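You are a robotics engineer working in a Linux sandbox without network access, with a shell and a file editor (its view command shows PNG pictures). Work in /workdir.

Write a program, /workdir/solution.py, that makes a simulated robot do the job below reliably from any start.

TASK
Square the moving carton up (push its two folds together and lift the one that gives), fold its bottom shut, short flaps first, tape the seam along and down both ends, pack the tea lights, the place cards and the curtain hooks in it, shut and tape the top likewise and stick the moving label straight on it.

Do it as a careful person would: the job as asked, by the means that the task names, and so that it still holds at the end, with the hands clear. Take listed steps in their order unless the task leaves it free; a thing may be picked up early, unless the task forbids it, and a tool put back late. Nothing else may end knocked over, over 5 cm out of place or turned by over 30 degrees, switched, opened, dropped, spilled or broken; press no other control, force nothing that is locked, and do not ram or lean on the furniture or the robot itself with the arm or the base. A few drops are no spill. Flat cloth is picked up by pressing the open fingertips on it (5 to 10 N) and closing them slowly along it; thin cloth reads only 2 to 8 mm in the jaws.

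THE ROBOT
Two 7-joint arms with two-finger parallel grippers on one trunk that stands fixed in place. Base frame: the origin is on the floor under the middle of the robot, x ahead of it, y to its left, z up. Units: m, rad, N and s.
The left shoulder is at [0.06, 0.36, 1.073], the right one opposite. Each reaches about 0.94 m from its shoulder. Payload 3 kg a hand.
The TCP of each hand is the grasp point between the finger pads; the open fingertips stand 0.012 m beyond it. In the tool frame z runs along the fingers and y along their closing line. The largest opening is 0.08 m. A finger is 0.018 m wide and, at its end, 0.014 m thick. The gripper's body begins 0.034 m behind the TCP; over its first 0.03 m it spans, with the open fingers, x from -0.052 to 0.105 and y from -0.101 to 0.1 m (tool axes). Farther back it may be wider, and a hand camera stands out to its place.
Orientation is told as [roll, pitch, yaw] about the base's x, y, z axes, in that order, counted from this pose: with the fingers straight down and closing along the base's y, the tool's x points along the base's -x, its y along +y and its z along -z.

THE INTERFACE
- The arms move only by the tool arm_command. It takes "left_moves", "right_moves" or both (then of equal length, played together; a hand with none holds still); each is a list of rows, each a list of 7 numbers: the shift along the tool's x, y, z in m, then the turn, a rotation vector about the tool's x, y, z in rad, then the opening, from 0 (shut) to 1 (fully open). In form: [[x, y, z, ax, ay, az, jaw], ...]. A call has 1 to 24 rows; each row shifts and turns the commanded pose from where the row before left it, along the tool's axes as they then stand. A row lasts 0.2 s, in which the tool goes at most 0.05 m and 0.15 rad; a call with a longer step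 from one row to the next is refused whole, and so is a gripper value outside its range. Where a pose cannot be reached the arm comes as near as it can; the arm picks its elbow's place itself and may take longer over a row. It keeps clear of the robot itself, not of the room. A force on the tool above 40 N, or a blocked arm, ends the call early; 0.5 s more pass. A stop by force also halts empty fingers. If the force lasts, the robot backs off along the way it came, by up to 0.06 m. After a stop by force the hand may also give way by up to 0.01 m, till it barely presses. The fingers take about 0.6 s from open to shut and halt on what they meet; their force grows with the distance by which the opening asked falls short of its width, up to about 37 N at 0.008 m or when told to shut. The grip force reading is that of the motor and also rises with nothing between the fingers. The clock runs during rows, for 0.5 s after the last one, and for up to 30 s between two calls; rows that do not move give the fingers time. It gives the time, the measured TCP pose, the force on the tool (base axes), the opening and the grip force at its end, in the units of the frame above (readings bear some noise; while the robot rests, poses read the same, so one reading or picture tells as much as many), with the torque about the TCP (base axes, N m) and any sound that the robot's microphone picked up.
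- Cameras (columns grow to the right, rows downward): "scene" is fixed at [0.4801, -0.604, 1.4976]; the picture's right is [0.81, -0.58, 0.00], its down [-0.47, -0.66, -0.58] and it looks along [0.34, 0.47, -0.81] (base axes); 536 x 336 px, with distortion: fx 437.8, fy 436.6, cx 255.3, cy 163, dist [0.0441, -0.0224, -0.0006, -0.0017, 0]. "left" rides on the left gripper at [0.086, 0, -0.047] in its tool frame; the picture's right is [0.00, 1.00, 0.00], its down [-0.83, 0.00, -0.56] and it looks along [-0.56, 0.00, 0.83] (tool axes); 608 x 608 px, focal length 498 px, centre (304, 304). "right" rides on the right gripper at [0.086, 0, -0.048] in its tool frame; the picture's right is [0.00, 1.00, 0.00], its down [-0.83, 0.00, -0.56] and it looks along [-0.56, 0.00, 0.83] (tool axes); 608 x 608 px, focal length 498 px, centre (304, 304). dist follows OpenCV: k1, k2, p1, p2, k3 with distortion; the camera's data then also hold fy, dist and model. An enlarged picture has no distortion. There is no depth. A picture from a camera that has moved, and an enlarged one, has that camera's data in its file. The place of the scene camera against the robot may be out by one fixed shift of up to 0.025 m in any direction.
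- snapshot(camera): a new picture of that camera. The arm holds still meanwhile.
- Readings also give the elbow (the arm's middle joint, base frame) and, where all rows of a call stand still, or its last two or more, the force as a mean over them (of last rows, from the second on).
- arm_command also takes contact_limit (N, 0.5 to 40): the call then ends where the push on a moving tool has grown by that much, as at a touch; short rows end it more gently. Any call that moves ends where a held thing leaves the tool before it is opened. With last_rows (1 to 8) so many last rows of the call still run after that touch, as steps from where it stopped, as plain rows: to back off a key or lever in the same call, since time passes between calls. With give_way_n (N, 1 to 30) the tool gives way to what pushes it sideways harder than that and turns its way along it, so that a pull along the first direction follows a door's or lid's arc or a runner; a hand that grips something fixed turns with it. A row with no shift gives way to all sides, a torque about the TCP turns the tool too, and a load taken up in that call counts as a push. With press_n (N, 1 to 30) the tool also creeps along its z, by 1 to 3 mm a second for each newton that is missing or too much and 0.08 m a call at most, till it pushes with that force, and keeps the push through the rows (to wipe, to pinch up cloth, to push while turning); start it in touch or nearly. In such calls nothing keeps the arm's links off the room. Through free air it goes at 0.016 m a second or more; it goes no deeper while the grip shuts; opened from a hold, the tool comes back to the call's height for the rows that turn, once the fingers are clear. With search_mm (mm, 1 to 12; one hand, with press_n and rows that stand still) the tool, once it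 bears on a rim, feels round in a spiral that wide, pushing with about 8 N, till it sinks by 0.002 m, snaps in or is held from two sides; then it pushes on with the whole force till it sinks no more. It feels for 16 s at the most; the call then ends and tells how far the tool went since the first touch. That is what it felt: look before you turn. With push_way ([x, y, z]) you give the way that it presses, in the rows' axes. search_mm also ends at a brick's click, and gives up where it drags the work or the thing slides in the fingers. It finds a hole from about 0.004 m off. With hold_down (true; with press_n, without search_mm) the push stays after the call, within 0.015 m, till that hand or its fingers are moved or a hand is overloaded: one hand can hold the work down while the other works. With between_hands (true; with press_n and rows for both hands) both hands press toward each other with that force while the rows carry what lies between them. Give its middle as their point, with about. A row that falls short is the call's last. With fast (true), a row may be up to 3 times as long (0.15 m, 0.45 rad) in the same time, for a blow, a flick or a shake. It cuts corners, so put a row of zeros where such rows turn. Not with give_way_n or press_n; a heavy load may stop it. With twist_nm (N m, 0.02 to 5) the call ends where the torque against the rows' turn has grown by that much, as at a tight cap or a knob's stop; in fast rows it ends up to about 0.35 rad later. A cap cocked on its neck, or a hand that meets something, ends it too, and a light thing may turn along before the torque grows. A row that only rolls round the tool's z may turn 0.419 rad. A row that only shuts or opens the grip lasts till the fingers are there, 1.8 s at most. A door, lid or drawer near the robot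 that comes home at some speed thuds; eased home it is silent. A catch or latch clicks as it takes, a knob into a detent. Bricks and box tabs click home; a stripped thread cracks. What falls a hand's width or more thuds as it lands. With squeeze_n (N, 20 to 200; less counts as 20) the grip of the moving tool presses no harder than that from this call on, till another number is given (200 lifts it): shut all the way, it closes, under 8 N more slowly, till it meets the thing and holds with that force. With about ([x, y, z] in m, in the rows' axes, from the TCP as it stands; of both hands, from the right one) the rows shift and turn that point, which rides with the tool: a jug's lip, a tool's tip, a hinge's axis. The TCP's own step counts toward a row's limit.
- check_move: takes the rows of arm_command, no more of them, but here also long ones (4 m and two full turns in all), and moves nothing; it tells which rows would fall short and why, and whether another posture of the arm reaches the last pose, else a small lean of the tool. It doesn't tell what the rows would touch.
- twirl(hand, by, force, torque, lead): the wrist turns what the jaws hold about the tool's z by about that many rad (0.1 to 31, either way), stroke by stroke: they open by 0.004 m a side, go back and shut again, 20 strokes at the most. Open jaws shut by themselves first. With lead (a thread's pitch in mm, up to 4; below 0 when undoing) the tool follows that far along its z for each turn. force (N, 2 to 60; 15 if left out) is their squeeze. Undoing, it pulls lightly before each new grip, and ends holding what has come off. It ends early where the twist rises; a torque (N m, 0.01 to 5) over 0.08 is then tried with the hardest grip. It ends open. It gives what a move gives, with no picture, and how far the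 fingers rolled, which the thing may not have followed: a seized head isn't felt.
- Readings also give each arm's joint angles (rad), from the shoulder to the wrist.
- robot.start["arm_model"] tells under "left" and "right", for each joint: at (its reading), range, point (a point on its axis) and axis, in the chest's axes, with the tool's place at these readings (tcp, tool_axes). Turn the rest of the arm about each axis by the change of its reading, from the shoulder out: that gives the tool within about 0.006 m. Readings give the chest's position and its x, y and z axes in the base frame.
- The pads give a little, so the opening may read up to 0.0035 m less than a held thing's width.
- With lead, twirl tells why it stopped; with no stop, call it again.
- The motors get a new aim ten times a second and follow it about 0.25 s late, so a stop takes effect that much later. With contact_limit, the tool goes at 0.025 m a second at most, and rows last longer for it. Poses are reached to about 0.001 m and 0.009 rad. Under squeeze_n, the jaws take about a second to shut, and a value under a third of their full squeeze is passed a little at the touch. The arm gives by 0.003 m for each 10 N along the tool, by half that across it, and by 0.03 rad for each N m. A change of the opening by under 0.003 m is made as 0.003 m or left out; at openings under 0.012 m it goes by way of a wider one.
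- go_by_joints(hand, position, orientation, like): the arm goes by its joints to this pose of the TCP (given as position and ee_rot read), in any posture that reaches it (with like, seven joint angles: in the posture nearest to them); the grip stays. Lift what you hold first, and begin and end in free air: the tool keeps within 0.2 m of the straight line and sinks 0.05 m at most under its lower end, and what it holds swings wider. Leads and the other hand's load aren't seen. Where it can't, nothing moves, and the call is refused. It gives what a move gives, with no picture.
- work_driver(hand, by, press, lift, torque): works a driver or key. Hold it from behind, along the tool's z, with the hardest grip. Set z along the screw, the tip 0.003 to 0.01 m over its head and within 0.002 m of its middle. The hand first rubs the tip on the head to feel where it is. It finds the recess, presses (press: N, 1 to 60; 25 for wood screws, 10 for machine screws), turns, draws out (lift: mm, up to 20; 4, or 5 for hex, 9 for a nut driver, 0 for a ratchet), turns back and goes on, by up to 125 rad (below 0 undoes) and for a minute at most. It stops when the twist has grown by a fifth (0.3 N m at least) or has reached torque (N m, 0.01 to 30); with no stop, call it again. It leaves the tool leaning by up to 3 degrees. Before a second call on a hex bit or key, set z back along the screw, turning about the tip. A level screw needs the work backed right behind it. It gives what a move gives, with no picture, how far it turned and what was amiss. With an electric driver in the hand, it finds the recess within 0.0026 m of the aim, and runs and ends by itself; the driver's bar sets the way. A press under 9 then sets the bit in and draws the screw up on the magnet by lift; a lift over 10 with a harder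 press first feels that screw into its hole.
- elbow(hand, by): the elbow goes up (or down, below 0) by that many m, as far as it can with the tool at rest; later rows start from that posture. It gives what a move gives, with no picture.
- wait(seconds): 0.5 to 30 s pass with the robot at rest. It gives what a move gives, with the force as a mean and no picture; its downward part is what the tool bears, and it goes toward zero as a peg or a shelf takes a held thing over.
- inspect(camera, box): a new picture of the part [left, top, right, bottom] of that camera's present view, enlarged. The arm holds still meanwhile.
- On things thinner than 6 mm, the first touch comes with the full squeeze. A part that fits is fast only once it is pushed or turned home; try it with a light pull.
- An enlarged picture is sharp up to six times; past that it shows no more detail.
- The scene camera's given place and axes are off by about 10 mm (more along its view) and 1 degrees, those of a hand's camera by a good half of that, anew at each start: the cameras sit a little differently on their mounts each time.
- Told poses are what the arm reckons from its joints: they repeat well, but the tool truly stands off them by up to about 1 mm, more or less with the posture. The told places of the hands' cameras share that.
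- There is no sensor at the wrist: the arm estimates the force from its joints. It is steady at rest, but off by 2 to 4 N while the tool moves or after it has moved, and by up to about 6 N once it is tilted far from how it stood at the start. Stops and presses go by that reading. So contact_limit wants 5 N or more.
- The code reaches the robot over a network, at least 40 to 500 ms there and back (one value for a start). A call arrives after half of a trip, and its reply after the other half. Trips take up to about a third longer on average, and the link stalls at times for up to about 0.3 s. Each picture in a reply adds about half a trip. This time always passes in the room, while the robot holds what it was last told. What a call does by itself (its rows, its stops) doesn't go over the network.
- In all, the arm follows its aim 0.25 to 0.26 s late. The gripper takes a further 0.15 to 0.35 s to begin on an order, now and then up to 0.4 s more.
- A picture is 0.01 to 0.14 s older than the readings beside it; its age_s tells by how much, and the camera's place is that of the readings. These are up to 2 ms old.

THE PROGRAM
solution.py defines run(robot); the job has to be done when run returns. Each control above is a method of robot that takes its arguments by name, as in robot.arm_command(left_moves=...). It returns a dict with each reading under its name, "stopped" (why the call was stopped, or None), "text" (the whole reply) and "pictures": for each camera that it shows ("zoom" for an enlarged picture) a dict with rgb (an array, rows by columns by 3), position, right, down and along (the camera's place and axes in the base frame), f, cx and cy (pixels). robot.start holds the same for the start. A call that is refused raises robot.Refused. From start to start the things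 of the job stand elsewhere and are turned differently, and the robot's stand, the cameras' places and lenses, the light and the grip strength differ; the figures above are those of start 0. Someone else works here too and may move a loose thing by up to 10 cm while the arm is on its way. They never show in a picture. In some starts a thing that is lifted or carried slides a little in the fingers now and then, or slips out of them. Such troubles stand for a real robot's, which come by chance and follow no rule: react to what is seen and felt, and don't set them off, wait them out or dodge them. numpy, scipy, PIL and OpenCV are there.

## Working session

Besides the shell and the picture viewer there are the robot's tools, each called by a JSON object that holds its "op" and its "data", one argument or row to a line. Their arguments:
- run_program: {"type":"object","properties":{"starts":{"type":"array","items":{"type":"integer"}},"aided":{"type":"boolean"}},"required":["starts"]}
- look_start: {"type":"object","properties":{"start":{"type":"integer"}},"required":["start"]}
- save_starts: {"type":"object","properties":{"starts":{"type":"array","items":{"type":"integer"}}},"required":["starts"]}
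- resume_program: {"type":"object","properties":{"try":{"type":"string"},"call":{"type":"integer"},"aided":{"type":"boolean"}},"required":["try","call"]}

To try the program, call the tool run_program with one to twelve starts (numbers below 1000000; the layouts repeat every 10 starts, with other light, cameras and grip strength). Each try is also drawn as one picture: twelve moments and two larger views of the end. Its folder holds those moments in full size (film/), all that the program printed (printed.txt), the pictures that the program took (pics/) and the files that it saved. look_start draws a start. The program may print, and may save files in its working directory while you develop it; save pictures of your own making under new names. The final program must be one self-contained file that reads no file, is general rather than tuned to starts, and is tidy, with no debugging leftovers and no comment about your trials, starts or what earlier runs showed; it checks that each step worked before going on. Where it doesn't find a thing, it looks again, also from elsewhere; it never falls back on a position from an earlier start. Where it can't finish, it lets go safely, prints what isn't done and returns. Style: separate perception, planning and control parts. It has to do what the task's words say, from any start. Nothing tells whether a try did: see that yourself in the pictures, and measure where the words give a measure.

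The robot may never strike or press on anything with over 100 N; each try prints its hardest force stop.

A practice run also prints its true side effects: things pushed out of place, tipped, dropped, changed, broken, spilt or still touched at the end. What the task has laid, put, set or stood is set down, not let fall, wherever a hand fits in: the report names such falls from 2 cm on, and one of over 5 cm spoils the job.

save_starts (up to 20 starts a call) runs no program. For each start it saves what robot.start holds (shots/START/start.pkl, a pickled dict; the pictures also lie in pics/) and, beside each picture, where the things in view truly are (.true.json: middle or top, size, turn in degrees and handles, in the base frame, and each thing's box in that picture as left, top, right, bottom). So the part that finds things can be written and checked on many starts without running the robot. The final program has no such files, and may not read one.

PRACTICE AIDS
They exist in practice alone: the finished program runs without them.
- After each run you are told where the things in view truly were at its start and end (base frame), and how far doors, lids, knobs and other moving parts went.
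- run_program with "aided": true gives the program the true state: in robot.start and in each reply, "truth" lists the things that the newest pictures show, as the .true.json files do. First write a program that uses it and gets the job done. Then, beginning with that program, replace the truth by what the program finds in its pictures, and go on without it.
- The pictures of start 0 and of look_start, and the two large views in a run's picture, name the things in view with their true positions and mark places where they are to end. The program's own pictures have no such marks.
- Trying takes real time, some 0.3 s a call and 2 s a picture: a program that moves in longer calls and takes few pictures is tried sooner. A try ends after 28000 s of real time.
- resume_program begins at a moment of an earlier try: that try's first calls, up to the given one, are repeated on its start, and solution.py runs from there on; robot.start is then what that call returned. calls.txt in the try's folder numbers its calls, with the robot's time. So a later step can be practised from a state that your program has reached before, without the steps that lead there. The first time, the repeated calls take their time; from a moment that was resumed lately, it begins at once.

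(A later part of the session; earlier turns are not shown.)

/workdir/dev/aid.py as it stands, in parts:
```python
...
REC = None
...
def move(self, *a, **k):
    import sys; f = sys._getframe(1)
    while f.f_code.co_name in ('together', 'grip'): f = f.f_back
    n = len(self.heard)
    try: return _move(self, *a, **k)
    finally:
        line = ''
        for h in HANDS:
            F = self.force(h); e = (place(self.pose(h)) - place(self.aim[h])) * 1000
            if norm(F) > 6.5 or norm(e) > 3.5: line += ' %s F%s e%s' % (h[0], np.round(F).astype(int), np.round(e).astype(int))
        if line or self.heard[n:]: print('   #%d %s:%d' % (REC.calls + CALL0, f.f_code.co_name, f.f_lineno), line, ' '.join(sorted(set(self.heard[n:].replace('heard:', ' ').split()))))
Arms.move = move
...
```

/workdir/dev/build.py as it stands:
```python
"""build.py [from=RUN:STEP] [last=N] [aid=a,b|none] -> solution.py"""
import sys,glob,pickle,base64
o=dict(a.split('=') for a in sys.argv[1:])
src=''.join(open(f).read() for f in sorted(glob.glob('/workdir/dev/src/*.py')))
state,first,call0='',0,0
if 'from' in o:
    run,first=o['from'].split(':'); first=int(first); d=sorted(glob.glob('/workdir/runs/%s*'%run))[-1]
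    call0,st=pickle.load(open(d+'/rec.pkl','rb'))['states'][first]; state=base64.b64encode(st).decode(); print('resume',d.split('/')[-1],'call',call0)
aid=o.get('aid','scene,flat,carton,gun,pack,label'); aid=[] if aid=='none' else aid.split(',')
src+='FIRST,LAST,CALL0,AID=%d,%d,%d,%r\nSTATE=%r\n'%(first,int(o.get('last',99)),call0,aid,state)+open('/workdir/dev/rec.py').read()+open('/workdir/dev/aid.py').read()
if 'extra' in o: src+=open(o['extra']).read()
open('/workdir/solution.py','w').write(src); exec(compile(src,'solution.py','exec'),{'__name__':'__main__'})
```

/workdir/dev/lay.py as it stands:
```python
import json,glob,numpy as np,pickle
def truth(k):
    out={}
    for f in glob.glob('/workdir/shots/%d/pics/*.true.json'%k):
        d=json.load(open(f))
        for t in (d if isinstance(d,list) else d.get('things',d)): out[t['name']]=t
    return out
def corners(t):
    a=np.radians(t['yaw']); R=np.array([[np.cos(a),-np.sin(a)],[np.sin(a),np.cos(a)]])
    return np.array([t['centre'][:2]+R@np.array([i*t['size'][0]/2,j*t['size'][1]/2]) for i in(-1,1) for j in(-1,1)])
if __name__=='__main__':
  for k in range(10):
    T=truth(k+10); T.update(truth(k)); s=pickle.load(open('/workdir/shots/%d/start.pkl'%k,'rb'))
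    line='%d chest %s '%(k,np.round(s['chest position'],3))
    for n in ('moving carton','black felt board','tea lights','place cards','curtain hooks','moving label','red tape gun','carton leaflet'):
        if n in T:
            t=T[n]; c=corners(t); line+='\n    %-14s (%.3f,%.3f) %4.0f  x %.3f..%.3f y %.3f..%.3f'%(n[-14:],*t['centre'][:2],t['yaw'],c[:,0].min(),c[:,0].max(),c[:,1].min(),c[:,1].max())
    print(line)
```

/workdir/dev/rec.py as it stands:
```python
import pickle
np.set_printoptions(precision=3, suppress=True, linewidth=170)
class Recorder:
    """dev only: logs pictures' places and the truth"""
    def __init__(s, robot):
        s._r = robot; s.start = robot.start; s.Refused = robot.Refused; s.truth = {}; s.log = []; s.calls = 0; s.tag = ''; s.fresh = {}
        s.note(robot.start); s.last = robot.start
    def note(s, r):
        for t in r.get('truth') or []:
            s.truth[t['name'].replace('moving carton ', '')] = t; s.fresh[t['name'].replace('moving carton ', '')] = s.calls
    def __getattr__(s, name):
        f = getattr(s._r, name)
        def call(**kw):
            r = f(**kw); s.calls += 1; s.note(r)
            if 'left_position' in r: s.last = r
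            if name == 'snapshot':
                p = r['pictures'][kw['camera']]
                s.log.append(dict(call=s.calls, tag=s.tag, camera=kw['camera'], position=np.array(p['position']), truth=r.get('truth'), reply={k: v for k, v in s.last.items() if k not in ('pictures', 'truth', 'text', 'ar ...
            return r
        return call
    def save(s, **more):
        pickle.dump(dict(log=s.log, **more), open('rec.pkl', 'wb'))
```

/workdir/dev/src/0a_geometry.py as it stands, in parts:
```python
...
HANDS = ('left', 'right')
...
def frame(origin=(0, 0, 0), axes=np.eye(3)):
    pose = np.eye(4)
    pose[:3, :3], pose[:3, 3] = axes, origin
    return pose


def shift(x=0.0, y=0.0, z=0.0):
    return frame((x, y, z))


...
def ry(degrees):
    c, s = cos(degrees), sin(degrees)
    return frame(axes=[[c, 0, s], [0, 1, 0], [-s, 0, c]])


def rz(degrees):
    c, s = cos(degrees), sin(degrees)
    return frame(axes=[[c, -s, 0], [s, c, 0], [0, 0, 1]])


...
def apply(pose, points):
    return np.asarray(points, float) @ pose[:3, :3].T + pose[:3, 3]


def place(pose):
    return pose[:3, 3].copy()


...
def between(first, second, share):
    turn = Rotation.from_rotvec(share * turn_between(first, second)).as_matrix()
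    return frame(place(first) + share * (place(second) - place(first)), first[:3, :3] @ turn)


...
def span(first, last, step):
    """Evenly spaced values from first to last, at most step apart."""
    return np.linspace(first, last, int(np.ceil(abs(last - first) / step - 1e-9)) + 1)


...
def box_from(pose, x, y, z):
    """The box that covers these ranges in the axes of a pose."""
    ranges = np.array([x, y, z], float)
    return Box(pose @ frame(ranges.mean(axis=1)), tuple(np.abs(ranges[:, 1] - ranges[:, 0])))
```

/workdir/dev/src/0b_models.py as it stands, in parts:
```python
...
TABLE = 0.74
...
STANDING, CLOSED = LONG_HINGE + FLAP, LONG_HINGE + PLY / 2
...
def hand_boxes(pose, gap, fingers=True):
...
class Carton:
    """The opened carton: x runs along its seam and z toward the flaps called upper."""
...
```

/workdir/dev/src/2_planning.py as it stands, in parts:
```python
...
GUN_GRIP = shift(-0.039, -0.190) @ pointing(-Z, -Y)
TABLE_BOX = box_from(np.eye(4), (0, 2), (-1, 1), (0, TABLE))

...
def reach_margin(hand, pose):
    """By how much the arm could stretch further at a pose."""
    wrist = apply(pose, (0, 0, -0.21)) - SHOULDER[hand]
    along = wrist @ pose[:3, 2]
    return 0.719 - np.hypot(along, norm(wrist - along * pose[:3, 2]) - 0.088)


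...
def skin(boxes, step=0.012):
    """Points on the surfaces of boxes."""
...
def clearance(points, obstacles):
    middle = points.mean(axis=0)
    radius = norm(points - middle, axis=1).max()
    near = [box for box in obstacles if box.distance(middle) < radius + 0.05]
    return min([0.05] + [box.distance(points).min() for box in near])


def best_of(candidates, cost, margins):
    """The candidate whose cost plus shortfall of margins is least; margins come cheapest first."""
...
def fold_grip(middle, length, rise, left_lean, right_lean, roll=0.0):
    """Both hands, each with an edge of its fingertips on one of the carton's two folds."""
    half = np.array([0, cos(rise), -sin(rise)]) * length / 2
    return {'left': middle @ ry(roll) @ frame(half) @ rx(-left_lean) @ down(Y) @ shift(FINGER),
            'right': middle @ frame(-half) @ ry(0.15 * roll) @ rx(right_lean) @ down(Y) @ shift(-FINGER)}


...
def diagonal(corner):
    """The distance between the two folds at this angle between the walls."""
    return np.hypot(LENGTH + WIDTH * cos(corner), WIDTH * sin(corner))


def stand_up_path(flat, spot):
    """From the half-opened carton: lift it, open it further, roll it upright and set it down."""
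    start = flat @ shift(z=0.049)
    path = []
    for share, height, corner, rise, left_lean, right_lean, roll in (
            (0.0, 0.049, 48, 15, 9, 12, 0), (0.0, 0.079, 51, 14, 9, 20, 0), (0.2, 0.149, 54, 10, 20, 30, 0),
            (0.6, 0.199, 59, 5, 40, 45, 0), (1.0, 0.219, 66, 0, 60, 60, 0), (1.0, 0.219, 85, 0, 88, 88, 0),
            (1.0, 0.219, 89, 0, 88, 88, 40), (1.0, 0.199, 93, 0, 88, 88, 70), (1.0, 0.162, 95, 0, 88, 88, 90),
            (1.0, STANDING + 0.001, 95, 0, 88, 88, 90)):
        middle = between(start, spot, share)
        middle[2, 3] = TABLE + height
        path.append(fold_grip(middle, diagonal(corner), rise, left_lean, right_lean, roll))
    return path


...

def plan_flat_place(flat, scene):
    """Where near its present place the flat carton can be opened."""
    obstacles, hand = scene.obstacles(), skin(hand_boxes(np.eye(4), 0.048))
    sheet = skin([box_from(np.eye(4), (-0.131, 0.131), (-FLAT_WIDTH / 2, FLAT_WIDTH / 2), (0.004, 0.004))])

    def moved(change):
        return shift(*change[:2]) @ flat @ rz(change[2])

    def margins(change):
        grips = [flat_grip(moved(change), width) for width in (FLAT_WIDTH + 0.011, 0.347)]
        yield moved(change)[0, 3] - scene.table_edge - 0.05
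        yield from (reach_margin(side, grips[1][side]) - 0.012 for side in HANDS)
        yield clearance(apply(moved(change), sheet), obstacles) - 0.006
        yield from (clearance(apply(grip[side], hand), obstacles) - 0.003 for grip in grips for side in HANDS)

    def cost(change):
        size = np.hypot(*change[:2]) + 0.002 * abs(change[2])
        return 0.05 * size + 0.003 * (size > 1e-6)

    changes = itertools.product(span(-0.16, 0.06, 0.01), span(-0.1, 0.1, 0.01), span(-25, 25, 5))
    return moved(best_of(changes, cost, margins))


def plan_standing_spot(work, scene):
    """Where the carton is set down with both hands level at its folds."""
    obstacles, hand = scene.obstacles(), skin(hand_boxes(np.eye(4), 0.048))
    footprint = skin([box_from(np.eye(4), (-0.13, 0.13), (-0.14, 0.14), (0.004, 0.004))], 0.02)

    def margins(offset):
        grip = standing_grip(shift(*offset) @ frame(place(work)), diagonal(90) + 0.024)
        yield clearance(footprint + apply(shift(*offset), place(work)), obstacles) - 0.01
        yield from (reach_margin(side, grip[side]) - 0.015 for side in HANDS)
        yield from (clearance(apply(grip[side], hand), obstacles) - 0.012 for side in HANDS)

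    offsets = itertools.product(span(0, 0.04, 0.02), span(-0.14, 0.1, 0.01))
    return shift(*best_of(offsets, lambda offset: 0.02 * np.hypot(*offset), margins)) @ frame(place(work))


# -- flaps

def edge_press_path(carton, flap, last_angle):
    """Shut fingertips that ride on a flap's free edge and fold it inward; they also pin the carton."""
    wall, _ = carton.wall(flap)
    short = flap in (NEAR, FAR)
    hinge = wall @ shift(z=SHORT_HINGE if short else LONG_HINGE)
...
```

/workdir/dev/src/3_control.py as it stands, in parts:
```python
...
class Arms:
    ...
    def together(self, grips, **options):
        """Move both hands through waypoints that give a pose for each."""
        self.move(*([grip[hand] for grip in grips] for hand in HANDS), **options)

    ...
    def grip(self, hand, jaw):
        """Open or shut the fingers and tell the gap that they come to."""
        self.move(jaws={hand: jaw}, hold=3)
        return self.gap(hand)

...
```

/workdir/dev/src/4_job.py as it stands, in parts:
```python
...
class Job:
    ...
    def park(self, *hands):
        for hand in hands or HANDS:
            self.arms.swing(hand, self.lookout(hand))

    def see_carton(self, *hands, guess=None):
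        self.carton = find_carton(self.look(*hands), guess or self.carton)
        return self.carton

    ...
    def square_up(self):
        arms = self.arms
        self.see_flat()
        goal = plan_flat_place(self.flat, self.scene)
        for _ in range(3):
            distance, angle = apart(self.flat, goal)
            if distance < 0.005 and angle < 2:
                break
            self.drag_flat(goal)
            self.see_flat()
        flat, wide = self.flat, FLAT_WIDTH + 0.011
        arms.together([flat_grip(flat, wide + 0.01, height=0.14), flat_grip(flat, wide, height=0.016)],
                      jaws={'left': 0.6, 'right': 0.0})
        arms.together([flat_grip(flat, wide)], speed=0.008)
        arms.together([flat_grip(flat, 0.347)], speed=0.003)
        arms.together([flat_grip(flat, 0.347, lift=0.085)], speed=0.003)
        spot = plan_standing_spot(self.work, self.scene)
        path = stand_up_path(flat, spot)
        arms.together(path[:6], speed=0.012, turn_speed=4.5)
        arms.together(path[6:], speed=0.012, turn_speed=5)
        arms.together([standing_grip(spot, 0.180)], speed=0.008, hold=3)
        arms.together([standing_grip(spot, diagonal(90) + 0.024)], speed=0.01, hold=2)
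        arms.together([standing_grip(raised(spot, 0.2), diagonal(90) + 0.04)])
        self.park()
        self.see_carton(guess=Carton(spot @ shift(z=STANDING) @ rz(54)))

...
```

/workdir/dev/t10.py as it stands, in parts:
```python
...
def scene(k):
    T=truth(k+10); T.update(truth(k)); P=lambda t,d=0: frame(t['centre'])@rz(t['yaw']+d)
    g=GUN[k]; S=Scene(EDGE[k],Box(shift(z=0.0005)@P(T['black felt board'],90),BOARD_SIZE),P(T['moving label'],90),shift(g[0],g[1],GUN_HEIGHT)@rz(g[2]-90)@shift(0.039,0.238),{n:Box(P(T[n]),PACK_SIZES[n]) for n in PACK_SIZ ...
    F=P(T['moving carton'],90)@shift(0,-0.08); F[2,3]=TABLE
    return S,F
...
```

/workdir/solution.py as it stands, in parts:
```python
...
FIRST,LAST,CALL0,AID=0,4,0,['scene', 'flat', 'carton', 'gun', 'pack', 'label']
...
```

View /workdir/v/a.png

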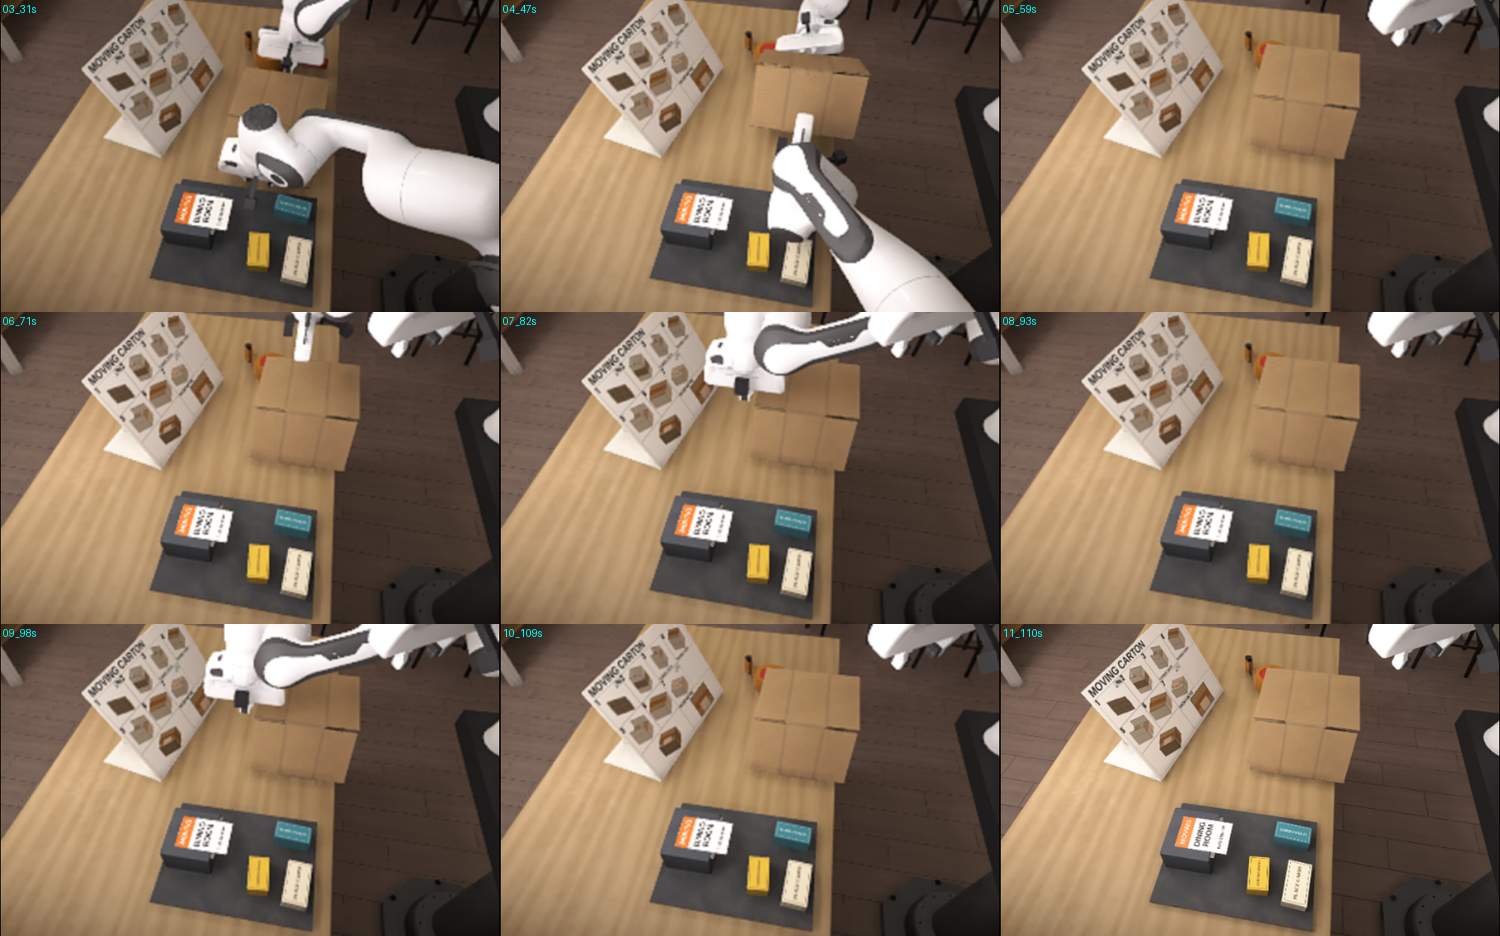

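```bash
cd /workdir; for r in runs/01[5-9]* runs/02* runs/03* runs/04[0-8]*; do echo -n "$(basename $r): "; grep -o " lw=[0-9-]*" $r/printed.txt | tr -d '\n' | sed 's/ lw=/ /g' | cut -c1-150; echo; done; grep -n "SEE\|^[0-9]* [lr] " runs/022*/printed.txt | head -24 | cut -c1-200
```

```text
015_start0:  2 2 2 2

016_start0:  2 2 2

017_start0:  2 2 2

018_start0:  2 2 2

019_start10:  96 96 98 97 66

020_start10:  66 86 87 84 84 84 84

021_start10:  66 58 59 58 57 57 56 56

022_start10:  87 94 98 132 135 135 96 96

023_start10:  96 87 87 87 87

024_start10:  87 88 87 88 88 88 88 88 88 88 88 89 89 89 88

025_start10:  88 89 90 90 89 90 90 89

026_start10:  88 89 89 88 88 88 88 88 88

027_start10:  88 90 90 90 89 88 88 88

028_start10:  90 90 90 88 88 88

029_start10:  90 92 92 92 92 90 90

030_start10: 
031_start10:  92 90

032_start10:  90 90 90 90 90

033_start10:  90 90 90 90

034_start10:  90

035_start10:  90 90 90 90 90 90 90 90

036_start10:  90 90 90 90 90

037_start10:  90 90 90 90

038_start10: 
039_start10:  90

040_start10:  90 90 90 90 90 90 90 90 90

041_start10:  90 90 90 90 90 90 90 90 90

042_start10:  90 90 90 90 90 90 90 90 90

043_start10:  90 90 90 90 90

044_start10:  90 90 90 90 90 90

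045_start10: 
046_start10:  90 90 90 90 90 90 90 90 90

047_start10:  90 90 90

048_start10:  90 90 90 90 90 90 90 90 90 90

1:36 l [ 0.742 -0.053  0.951] e [-1 -2  0] 0.2° F [-0.6, 1.1, 1.0] T [0.31, 0.15, -0.23] g 0.0482
2:36 r [ 0.721 -0.36   0.949] e [ 1  2 -1] 0.1° F [1.8, -1.3, -1.7] T [0.33, -0.11, 0.38] g 0.048
3:38 r [ 0.721 -0.36   0.95 ] e [ 1  2 -1] 0.2° F [2.4, -0.9, -1.5] T [0.28, -0.26, 0.43] g 0.0
4:   SEE bbf=0 btf=0 bw=93 fbf=0 ftf=0 lbf=0 ltf=0 lw=87 rbf=-0 [([0.734, -0.153, 0.887], -96.0, 38)]
5:42 l [ 0.693 -0.061  0.937] e [-1 -2  0] 0.2° F [2.2, 0.4, 1.1] T [0.33, -0.02, -0.6] g 0.0482
6:42 r [ 0.675 -0.351  0.932] e [ 0  2 -1] 0.3° F [2.7, -1.0, 2.8] T [-0.01, -0.12, 0.5] g 0.0
7:   SEE bbf=0 btf=0 bw=86 fbf=0 lbf=0 ltf=0 lw=94 rbf=-0 rtf=-0 rw=94 [([0.622, -0.153, 0.913], -133.0, 75)]
8:44 l [ 0.682 -0.066  0.879] e [-1 -5  7] 1.5° F [0.4, -1.5, 17.7] T [1.6, 0.23, -0.24] g 0.0482
9:44 r [ 0.664 -0.349  0.867] e [ 0  2 -1] 0.3° F [1.8, -1.1, 1.3] T [0.23, -0.24, 0.36] g 0.0
10:   SEE bbf=0 btf=-0 bw=82 fbf=0 ftf=0 lbf=0 ltf=0 lw=98 rbf=-0 rw=98 [([0.605, -0.157, 0.873], -136.0, 90)]
11:47 l [ 0.679 -0.11   0.873] e [-1 -2  1] 0.2° F [0.8, 1.0, 1.9] T [0.22, 0.13, -0.25] g 0.0482
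12:47 r [ 0.668 -0.302  0.867] e [ 1  3 -1] 0.3° F [1.3, -1.8, 0.1] T [0.25, -0.13, 0.39] g 0.0
13:   SEE bbf=0 btf=-0 bw=48 fbf=0 ftf=-0 lbf=0 ltf=0 lw=132 rbf=-0 [([0.591, -0.186, 0.871], -146.0, 90)]
14:49 l [ 0.685 -0.116  0.873] e [ 7 13  1] 1.1° F [4.1, 27.3, 4.5] T [0.09, 0.19, -0.06] g 0.0482
15:49 r [ 0.669 -0.297  0.867] e [  1 -13  -1] 0.4° F [-1.4, -27.1, 3.9] T [0.16, -0.16, 0.67] g 0.0
16:   SEE bbf=0 btf=1 bw=45 fbf=0 ftf=-0 lbf=0 ltf=0 lw=135 rbf=-0 [([0.595, -0.187, 0.871], -149.0, 90)]
18:50 l [ 0.691 -0.116  0.872] e [13 26  0] 1.6° F [2.7, 5.7, -0.2] T [0.39, 0.18, -0.41] g 0.0482
19:50 r [ 0.669 -0.298  0.866] e [  0 -27  -2] 0.5° F [1.4, -3.5, 0.9] T [0.13, -0.23, 0.48] g 0.0019
20:   SEE bbf=0 btf=1 bw=45 fbf=0 ftf=0 lbf=0 ltf=0 lw=135 rbf=-0 [([0.598, -0.183, 0.872], -151.0, 90)]
21:53 l [ 0.683 -0.039  0.873] e [-1 -1  1] 0.3° F [1.5, -2.4, 1.0] T [0.32, 0.05, -0.49] g 0.0482
22:53 r [ 0.662 -0.373  0.869] e [0 1 1] 0.3° F [2.6, 5.0, 0.4] T [0.26, -0.16, 0.54] g 0.0
23:   SEE bbf=0 btf=1 bw=84 fbf=0 ftf=0 lbf=0 ltf=0 lw=96 rbf=-0 rw=96 [([0.609, -0.154, 0.871], -137.0, 90)]
24:   SEE bbf=0 btf=1 bw=84 fbf=0 ftf=0 lbf=0 ltf=0 lw=96 rbf=-0 rw=96 [([0.609, -0.154, 0.871], -137.0, 90)]
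```

```bash
cd /workdir; cat dev/t10.py dev/t11.py dev/kin.py dev/t6.py
```

```text
exec(open('dev/off.py').read()); sys.path.insert(0,'dev')
from lay import truth
EDGE=[0.565,0.555,0.55,0.56,0.615,0.565,0.57,0.58,0.545,0.575]
GUN={0:(0.654,-0.504,-11),1:(0.67,-0.53,-12),2:(0.66,-0.60,-5),3:(0.66,-0.56,0),4:(0.71,-0.67,6),5:(0.66,-0.44,-15),6:(0.682,-0.529,10),7:(0.669,-0.662,22),8:(0.67,-0.585,-6),9:(0.683,-0.514,13)}
def scene(k):
    T=truth(k+10); T.update(truth(k)); P=lambda t,d=0: frame(t['centre'])@rz(t['yaw']+d)
    g=GUN[k]; S=Scene(EDGE[k],Box(shift(z=0.0005)@P(T['black felt board'],90),BOARD_SIZE),P(T['moving label'],90),shift(g[0],g[1],GUN_HEIGHT)@rz(g[2]-90)@shift(0.039,0.238),{n:Box(P(T[n]),PACK_SIZES[n]) for n in PACK_SIZES})
    F=P(T['moving carton'],90)@shift(0,-0.08); F[2,3]=TABLE
    return S,F
_best=best_of
def best_of(c,cost,margins):
    b=_best(c,cost,margins); m=np.array(list(margins(b))); print('     ',np.array(b),'short:',[(i,round(x*1000)) for i,x in enumerate(m) if x<0]); return b
if __name__=='__main__':
  for k in range(10):
    S,F=scene(k); t=time.time(); print(k)
    plan_flat_place(F,S); W=plan_work_place(S); plan_standing_spot(W,S); print('      %.1fs'%(time.time()-t))
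exec(open('dev/t10.py').read().split("if __name__")[0])
def best_of(c,cost,margins):
    b=_best(c,cost,margins); print('   now',np.round(np.array(list(margins((0,0,0))))*1000).astype(int),' best',np.array(b),np.round(np.array(list(margins(b)))*1000).astype(int)); return b
print('edge reachL reachR sheet L0 R0 L1 R1')
for lean in (9,):
  def flat_grip(flat, width, lift=0.0, height=0.0):
    left, right = 0.0036 + height, 0.0092 + height + lift
    rise = np.degrees(np.arctan2(right - left, width))
    return fold_grip(flat @ shift(z=(left + right) / 2), np.hypot(width, right - left), rise, lean, 12)
  print(lean)
  for k in range(10): S,F=scene(k); plan_flat_place(F,S)
def skew(a): return np.array([[0,-a[2],a[1]],[a[2],0,-a[0]],[-a[1],a[0],0]])
class Kin:
    def __init__(s, m, chest):
        s.at=np.array(m['at']); s.lo,s.hi=np.array(m['range']).T
        s.pt=np.array(m['point'])+chest; s.ax=np.array(m['axis']); s.ax/=np.linalg.norm(s.ax,axis=1)[:,None]
        s.tcp=np.array(m['tcp'])+chest; s.R=np.array(m['tool_axes']).T
        s.K=[skew(a) for a in s.ax]; s.K2=[k@k for k in s.K]
    def fk(s,q):
        R=np.eye(3); t=np.zeros(3); pts=np.empty((7,3)); axs=np.empty((7,3))
        for i,d in enumerate(q-s.at):
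            pts[i]=R@s.pt[i]+t; axs[i]=R@s.ax[i]
            R=R@(np.eye(3)+math.sin(d)*s.K[i]+(1-math.cos(d))*s.K2[i]); t=pts[i]-R@s.pt[i]
        return R@s.tcp+t,R@s.R,pts,axs
    def ik(s,p,R,q,it=40,margin=0.05):
        q=np.array(q,float)
        for _ in range(it):
            pc,Rc,pts,axs=s.fk(q)
            e=np.r_[p-pc,0.3*cv2.Rodrigues(R@Rc.T)[0].ravel()]
            err=np.linalg.norm(e)
            if err<3e-4: break
            J=np.vstack([np.cross(axs,pc-pts).T,0.3*axs.T])
            for _ in range(2):
                dq=J.T@np.linalg.solve(J@J.T+(2e-4+0.02*err**2*10)*np.eye(6),e)
                st=((q<=s.lo+margin+1e-9)&(dq<0))|((q>=s.hi-margin-1e-9)&(dq>0))
                if not st.any(): break
                J[:,st]=0
            q=np.clip(q+dq*min(1,0.5/np.abs(dq).max()),s.lo+margin,s.hi-margin)
        return q,err
    def all(s,p,R,n=30,seed=0):
        rng=np.random.default_rng(seed); out=[]
        for k in range(n):
            q,e=s.ik(p,R,s.at+rng.normal(size=7)*np.array([.5,.4,.7,.5,1.5,.8,1.5]))
            if e<1e-3: out.append(q)
        return out
import pickle,math
exec(open('dev/src/0_geometry.py').read()); exec(open('dev/kin.py').read()); exec(open('dev/sv.py').read())
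np.set_printoptions(precision=2,suppress=True,linewidth=160)
s=pickle.load(open('shots/0/start.pkl','rb')); K={h:Kin(s['arm_model'][h],np.array([0,0,1.073])) for h in HANDS}
def nat(h,M):
    S=[q for q in K[h].all(M[:3,3],M[:3,:3],n=14) if K[h].fk(q)[2][3][2]>1.08 and q[1]>-0.9 and abs(q[0])<1.5]
    if not S: return 'none'
    q=min(S,key=lambda q:abs(q[2])); return '%s q7 %.1f..%.1f'%(q,min(q[6] for q in S),max(q[6] for q in S))
if __name__=='__main__':
  for h in HANDS:
    for v in SURVEY[h]:
        M=viewpoint(*v); print(h,place(M),M[:3,2],nat(h,M))
```

```bash
cd /workdir; python3 - <<'E'
import re
p='dev/src/2_planning.py'; s=open(p).read()
s=s.replace("ry(0.15 * roll)","ry(0.69 * roll)")
a=s.index("def stand_up_path"); b=s.index("def plan_flat_place")
s=s[:a]+'''def opening_path(flat, spot):
    """From the half-opened carton: lift it and push the folds on, well past square, since it springs back."""
    path = []
    for share, height, corner, rise, left_lean, right_lean in (
            (0.0, 0.049, 48, 15, 9, 12), (0.0, 0.079, 51, 14, 9, 20), (0.2, 0.149, 54, 10, 20, 30),
            (0.6, 0.199, 59, 5, 40, 45), (1.0, 0.219, 66, 0, 60, 60), (1.0, 0.229, 85, 0, 88, 88),
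            (1.0, ROLLING_HEIGHT, OVERFOLD, 0, 88, 88)):
        middle = between(flat, spot, share)
        middle[2, 3] = TABLE + height
        path.append(fold_grip(middle, diagonal(corner), rise, left_lean, right_lean))
    return path


def level_grip(spot, height, length, roll=90):
    """Both hands level at the folds; at a roll of 90 degrees the carton stands on its flaps."""
    return fold_grip(spot @ shift(z=height), length, 0, 88, 88, roll)


'''+s[b:]
s=s.replace("TABLE_BOX = box_from","OVERFOLD, ROLLING_HEIGHT = 135, 0.245\nTABLE_BOX = box_from")
a=s.index("def plan_standing_spot"); b=s.index("# -- flaps")
s=s[:a]+'''def plan_standing_spot(work, scene):
    """Where the carton is set down with both hands level at its folds."""
    obstacles, hand = scene.obstacles(), skin(hand_boxes(np.eye(4), 0.048))
    footprint = skin([box_from(np.eye(4), (-0.185, 0.185), (-0.085, 0.085), (0.004, 0.004)),
                      box_from(np.eye(4), (-0.15, 0.15), (-0.14, 0.14), (0.004, 0.004))], 0.02)

    def spot(change):
        return shift(*change[:2]) @ frame(place(work)) @ rz(change[2])

    def margins(change):
        grips = [level_grip(spot(change), STANDING, length) for length in (diagonal(OVERFOLD), diagonal(90) + 0.012)]
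        yield spot(change)[0, 3] - scene.table_edge - 0.07
        yield from (reach_margin(side, grip[side]) - 0.015 for side in HANDS for grip in grips)
        yield clearance(apply(spot(change), footprint), obstacles) - 0.01
        yield from (clearance(apply(grip[side], hand), obstacles) - 0.015 for side in HANDS for grip in grips)

    changes = itertools.product(span(-0.04, 0.04, 0.02), span(-0.14, 0.1, 0.01), span(-10, 20, 5))
    return spot(best_of(changes, lambda c: 0.02 * np.hypot(*c[:2]) + 1e-4 * abs(c[2]), margins))


'''+s[b:]
open(p,'w').write(s)
p='dev/src/4_job.py'; s=open(p).read()
a=s.index("        path = stand_up_path(flat, spot)"); b=s.index("        self.park()\n        self.see_carton(guess=Carton(spot")
s=s[:a]+'''        path = opening_path(flat, spot)
        arms.together(path[:6], speed=0.012, turn_speed=4.5)
        arms.together(path[6:], speed=0.008)
        firm = diagonal(OVERFOLD) - 0.009
        arms.together([level_grip(spot, ROLLING_HEIGHT, firm, 0)], speed=0.003, hold=2)
        arms.together([level_grip(spot, ROLLING_HEIGHT, firm, roll) for roll in span(10, 90, 10)], turn_speed=5)
        arms.together([level_grip(spot, STANDING + 0.003, firm)], speed=0.012, hold=2)
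        arms.together([level_grip(spot, STANDING + 0.001, diagonal(90) + 0.012)], speed=0.008, hold=2)
        arms.together([level_grip(spot, STANDING + 0.2, diagonal(90) + 0.04)])
'''+s[b:]
open(p,'w').write(s)
p='dev/build.py'; s=open(p).read()
s=s.replace("src+='FIRST,LAST,CALL0,AID=%d,%d,%d,%r","src+='SNAP=%r\\n'%o.get('snap','').split(',')+'FIRST,LAST,CALL0,AID=%d,%d,%d,%r")
open(p,'w').write(s)
p='dev/aid.py'; s=open(p).read()
s=s.replace("        if line or self.heard[n:]:","""        if f.f_code.co_name in SNAP:
            REC.snapshot(camera='scene'); t = REC.truth['moving carton']
            line += ' | p%d c%s y%.0f t%.0f w%s' % (len(REC.log), np.round(t['centre'], 3), t['yaw'], t['tilt'], [round(REC.truth[k]['now']) for k in ('left wall', 'right wall') if REC.fresh.get(k) == REC.calls])
        if line or self.heard[n:]:""")
open(p,'w').write(s)
E
python3 dev/t10.py 2>&1 | paste - - - - - | cut -c1-260; python3 dev/build.py from=050:1 last=3 snap=square_up
```

```text
0	      [0. 0. 0.] short: [(5, -1)]	      [ 0.67 -0.22  0.  ] short: []	      [-0.02  0.02 15.  ] short: [(7, -2), (9, -1)]	      1.6s
1	      [0. 0. 0.] short: [(4, 0)]	      [ 0.67 -0.22  0.  ] short: []	      [-0.04 -0.02  5.  ] short: []	      0.5s
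2	      [-0.11 -0.01 15.  ] short: []	      [ 0.65 -0.24 -5.  ] short: []	      [-0.02 -0.03 15.  ] short: []	      3.4s
3	      [  0.     0.02 -10.  ] short: []	      [ 0.67 -0.22  0.  ] short: []	      [ 0.   -0.01  0.  ] short: []	      0.4s
4	      [-0.12 -0.01 15.  ] short: [(4, -1)]	      [ 0.68 -0.26 -5.  ] short: [(0, -20), (3, -14), (9, -8), (13, -12), (18, -11)]	      [ 0.   -0.12  0.  ] short: [(0, -5), (1, -8), (7, -4)]	      3.7s
5	      [ -0.04  -0.01 -25.  ] short: []	      [ 0.67 -0.22  0.  ] short: []	      [-0.02  0.08 15.  ] short: []	      4.0s
6	      [-0.1  0.  -5. ] short: [(5, 0)]	      [ 0.67 -0.22  0.  ] short: []	      [-0.02 -0.02  5.  ] short: [(9, -1)]	      4.1s
7	      [-0.07  0.   20.  ] short: [(5, 0)]	      [ 0.67 -0.25  0.  ] short: [(10, -3), (12, 0), (18, -3)]	      [-0.02 -0.09 -5.  ] short: []	      2.9s
8	      [-0.02  0.01  0.  ] short: []	      [ 0.66 -0.22  0.  ] short: []	      [-0.02 -0.06  0.  ] short: []	      0.4s
9	      [ -0.07  -0.02 -15.  ] short: []	      [ 0.67 -0.22  0.  ] short: []	      [-0.02  0.06 20.  ] short: [(5, -14), (6, 0)]	      4.6s
resume 050_start20 call 16
```

{"op": "resume_program", "data": {
  "try": "050_start20",
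  "call": 16,
  "aided": true
}}

```text
start 20: the program ran to its end; ended at 89 s after 41 calls; force stops 0; side effects: none; picture: runs/051_start20/film.png
truly, at the start (base frame, m): moving carton middle [0.738, -0.127, 0.742], turned -94.0 degrees; tea lights middle [0.657, 0.07, 0.77], turned -7.0 degrees; moving carton inside top [0.693, -0.124, 0.823], turned -94.0 degrees; place cards middle [0.636, 0.19, 0.764], turned -93.0 degrees; curtain hooks middle [0.721, 0.186, 0.766], turned -84.0 degrees; moving label middle [0.851, 0.138, 0.824], turned -89.0 degrees; moving carton back bottom flap middle [0.637, -0.281, 0.751], turned to 0.0 degrees (shut 90.0, open 0.0); moving carton back wall middle [0.728, -0.286, 0.751], turned to 178.0 degrees (shut 90.0, open 0.0); moving carton front bottom flap middle [0.647, -0.121, 0.742], turned to 0.0 degrees (shut 90.0, open 0.0); moving carton left bottom flap middle [0.652, -0.091, 0.748], turned to 0.0 degrees (shut 90.0, open 0.0); black felt board middle [0.771, 0.147, 0.744], turned -89.0 degrees; moving carton left wall middle [0.74, -0.097, 0.748], turned to 2.0 degrees (shut 90.0, open 0.0); moving carton back top flap middle [0.819, -0.292, 0.751], turned to 0.0 degrees (shut 90.0, open 0.0); label feeder middle [0.877, 0.138, 0.786], turned -89.0 degrees; red tape gun middle [0.749, -0.506, 0.769], turned -11.0 degrees; moving carton front top flap middle [0.829, -0.132, 0.742], turned to 0.0 degrees (shut 90.0, open 0.0)
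truly, at the end (base frame, m): moving carton middle [0.674, -0.138, 0.871], turned -180.0 degrees; tea lights middle [0.657, 0.07, 0.77], turned -7.0 degrees; moving carton inside top [0.674, -0.22, 0.916], turned -180.0 degrees; place cards middle [0.636, 0.19, 0.764], turned -93.0 degrees; curtain hooks middle [0.721, 0.186, 0.766], turned -84.0 degrees; moving label middle [0.851, 0.138, 0.824], turned -89.0 degrees; moving carton front bottom flap middle [0.674, -0.138, 0.963], turned to 0.0 degrees (shut 90.0, open 0.0); moving carton back bottom flap middle [0.683, -0.301, 0.963], turned to 0.4 degrees (shut 90.0, open 0.0); moving carton right bottom flap middle [0.567, -0.22, 0.959], turned to -0.0 degrees (shut 90.0, open 0.0); moving carton back wall middle [0.683, -0.301, 0.871], turned to 86.6 degrees (shut 90.0, open 0.0); moving carton right wall middle [0.567, -0.22, 0.871], turned to 93.4 degrees (shut 90.0, open 0.0); moving carton left bottom flap middle [0.79, -0.22, 0.959], turned to 0.0 degrees (shut 90.0, open 0.0)
truly, parts that move: moving carton back bottom flap turns from 90 (shut) to 0 (open) degrees: 0 at the start, 0 to 0.4 on the way, 0.4 at the end; moving carton back wall turns from 90 (shut) to 0 (open) degrees: 178 at the start, 45 to 178 on the way, 86.6 at the end; moving carton front bottom flap turns from 90 (shut) to 0 (open) degrees: 0 at the start, 0 to 0 on the way, 0 at the end; moving carton left bottom flap turns from 90 (shut) to 0 (open) degrees: 0 at the start, 0 to 0 on the way, 0 at the end; moving carton left wall turns from 90 (shut) to 0 (open) degrees: 2 at the start, 2 to 135 on the way, 93.4 at the end; moving carton back top flap turns from 90 (shut) to 0 (open) degrees: 0 at the start, -0.2 to 0.1 on the way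, -0.2 at the end; moving carton front top flap turns from 90 (shut) to 0 (open) degrees: 0 at the start, 0 to 0.2 on the way, 0.2 at the end; moving carton left top flap turns from 90 (shut) to 0 (open) degrees: 0 at the start, 0 to 0 on the way, 0 at the end
== 1 square the carton up (call 16, 17 s)
  flat (0.732 -0.207 0.740|-4) guess (0.732 -0.207 0.740|-4)
   #21 square_up:878  | p3 c[ 0.738 -0.127  0.742] y-94 t0 w[2, 2] 
   #23 square_up:880  | p4 c[ 0.738 -0.127  0.742] y-94 t0 w[2, 2] 
   #25 square_up:881  l F[ 1 29  4] e[ 5 15  0] r F[  1 -26   1] e[ -1 -16   2] | p5 c[ 0.74  -0.128  0.742] y-94 t0 w[2, 2] 
   #28 square_up:882  l F[1 7 2] e[1 3 0] | p6 c[ 0.737 -0.141  0.743] y-94 t0 w[34, 34] 
   #31 square_up:885  | p7 c[ 0.631 -0.151  0.902] y-75 t34 w[85, 85] 
   #33 square_up:886  l F[-5  6 -1] e[-1  1 -1] | p8 c[ 0.644 -0.196  0.9  ] y-75 t48 w[135, 135] 
   #35 square_up:888  l F[-8 14 -1] e[ 0  5 -2] r F[  6 -12   0] e[ 2 -7  1] | p9 c[ 0.644 -0.197  0.899] y-75 t48 w[135, 135] 
   #37 square_up:889  l F[-4 14 -2] e[ 1  6 -3] r F[  6 -13   3] e[ 2 -7  1] | p10 c[ 0.568 -0.214  0.986] y-125 t90 w[135, 135] 
   #39 square_up:890  l F[-5 12 -2] e[ 0  6 -3] r F[  5 -15   1] e[ 1 -7  1] | p11 c[ 0.567 -0.214  0.875] y-125 t90 w[135, 135] 
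   #41 square_up:891  | p12 c[ 0.568 -0.181  0.871] y-114 t90 w[101, 101] 
   #43 square_up:892  | p13 c[ 0.568 -0.181  0.871] y-114 t90 w[101, 101] 
  carton (0.648 -0.200 0.871|66) off [-1  2] corner 101 [0, 0, 0, 0] tilt 90
== 2 turn the carton to the working place (call 48, 72 s)
  carton (0.679 -0.220 0.871|0) off [9 0] corner 93 [0, 0, 0, 0] tilt 90
```

```bash
cd /workdir; python3 dev/build.py from=051:3 last=6
```

```text
resume 051_start20 call 57
```

{"op": "resume_program", "data": {
  "try": "051_start20",
  "call": 57,
  "aided": true
}}

```text
start 20: the program ran to its end; ended at 162 s after 28 calls; force stops 1, the hardest at 42 N; side effects: moving carton back bottom is still touched; picture: runs/052_start20/film.png
truly, at the start (base frame, m): moving carton middle [0.738, -0.127, 0.742], turned -94.0 degrees; tea lights middle [0.657, 0.07, 0.77], turned -7.0 degrees; moving carton inside top [0.693, -0.124, 0.823], turned -94.0 degrees; place cards middle [0.636, 0.19, 0.764], turned -93.0 degrees; curtain hooks middle [0.721, 0.186, 0.766], turned -84.0 degrees; moving label middle [0.851, 0.138, 0.824], turned -89.0 degrees; moving carton back bottom flap middle [0.637, -0.281, 0.751], turned to 0.0 degrees (shut 90.0, open 0.0); moving carton back wall middle [0.728, -0.286, 0.751], turned to 178.0 degrees (shut 90.0, open 0.0); moving carton front bottom flap middle [0.647, -0.121, 0.742], turned to 0.0 degrees (shut 90.0, open 0.0); moving carton left bottom flap middle [0.652, -0.091, 0.748], turned to 0.0 degrees (shut 90.0, open 0.0); black felt board middle [0.771, 0.147, 0.744], turned -89.0 degrees; moving carton left wall middle [0.74, -0.097, 0.748], turned to 2.0 degrees (shut 90.0, open 0.0); moving carton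 back top flap middle [0.819, -0.292, 0.751], turned to 0.0 degrees (shut 90.0, open 0.0); label feeder middle [0.877, 0.138, 0.786], turned -89.0 degrees; red tape gun middle [0.749, -0.506, 0.769], turned -11.0 degrees; moving carton front top flap middle [0.829, -0.132, 0.742], turned to 0.0 degrees (shut 90.0, open 0.0)
truly, at the end (base frame, m): moving carton middle [0.666, -0.156, 0.871], turned -178.0 degrees; tea lights middle [0.657, 0.07, 0.77], turned -7.0 degrees; moving carton inside top [0.668, -0.238, 0.916], turned -178.0 degrees; place cards middle [0.636, 0.19, 0.764], turned -93.0 degrees; curtain hooks middle [0.721, 0.186, 0.766], turned -84.0 degrees; moving label middle [0.851, 0.138, 0.824], turned -89.0 degrees; moving carton back bottom flap middle [0.67, -0.304, 0.96], turned to 22.6 degrees (shut 90.0, open 0.0); moving carton left bottom flap middle [0.739, -0.236, 0.922], turned to 84.0 degrees (shut 90.0, open 0.0); moving carton right bottom flap middle [0.597, -0.24, 0.923], turned to 83.9 degrees (shut 90.0, open 0.0); moving carton front bottom flap middle [0.666, -0.174, 0.959], turned to 25.8 degrees (shut 90.0, open 0.0); moving carton back wall middle [0.67, -0.32, 0.871], turned to 90.1 degrees (shut 90.0, open 0.0); moving carton left wall middle [0.78, -0.235, 0.871], turned to 89.9 degrees (shut 90.0, open 0.0); moving carton right wall middle [0.556, -0.241, 0.871], turned to 89.9 degrees (shut 90.0, open 0.0); moving carton left top flap middle [0.78, -0.235, 0.784], turned to 0.0 degrees (shut 90.0, open 0.0); moving carton right top flap middle [0.556, -0.241, 0.784], turned to -0.0 degrees (shut 90.0, open 0.0); moving carton front top flap middle [0.666, -0.157, 0.78], turned to 1.3 degrees (shut 90.0, open 0.0)
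truly, parts that move: moving carton back bottom flap turns from 90 (shut) to 0 (open) degrees: 0 at the start, -5.4 to 23.8 on the way, 22.6 at the end; moving carton back wall turns from 90 (shut) to 0 (open) degrees: 178 at the start, 45 to 178 on the way, 90.1 at the end; moving carton front bottom flap turns from 90 (shut) to 0 (open) degrees: 0 at the start, -0.2 to 69.6 on the way, 25.8 at the end; moving carton left bottom flap turns from 90 (shut) to 0 (open) degrees: 0 at the start, 0 to 98.9 on the way, 84 at the end; moving carton left wall turns from 90 (shut) to 0 (open) degrees: 2 at the start, 2 to 135 on the way, 89.9 at the end; moving carton back top flap turns from 90 (shut) to 0 (open) degrees: 0 at the start, -0.2 to 4.7 on the way, 0.1 at the end; moving carton front top flap turns from 90 (shut) to 0 (open) degrees: 0 at the start, -0.7 to 1.3 on the way, 1.3 at the end; moving carton right bottom flap turns from 90 (shut) to 0 (open) degrees: -0 at the start, -0 to 97.4 on the way, 83.9 at the end
== 3 fold the bottom shut (call 57, 89 s)
  carton (0.683 -0.230 0.871|2) off [  5 -10] corner 88 [0, 51, 0, -1] tilt 90
  carton (0.680 -0.234 0.871|2) off [-3 -4] corner 89 [50, 51, 0, -1] tilt 90
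   #73 fold_flaps:933  r F[2 3 7] e[1 0 3] 
  carton (0.668 -0.243 0.871|3) off [-12  -8] corner 92 [92, 93, 0, -4] tilt 90
   #76 fold_flaps:937  l F[-4  3  7] e[1 1 4] 
  carton (0.665 -0.262 0.871|2) off [ -5 -19] corner 91 [87, 82, 31, -1] tilt 90
   #84 edge_press:922  r F[3 2 6] e[0 0 0] 
FAILED Trouble('the arm stopped: stopped in row 13 (right hand): the force on the tool passed its limit at 42 N (the readings are from after the stop); the commanded pose is now the measured one') [('fold_flaps', 942), ('edge_press', 922), ('move', 1222)] [ 0.1  0.   0.5  1.7  0.   1.3 -0.3] [ 0.9  0.4 -0.8  1.9  0.3  1.  -0.1]
```

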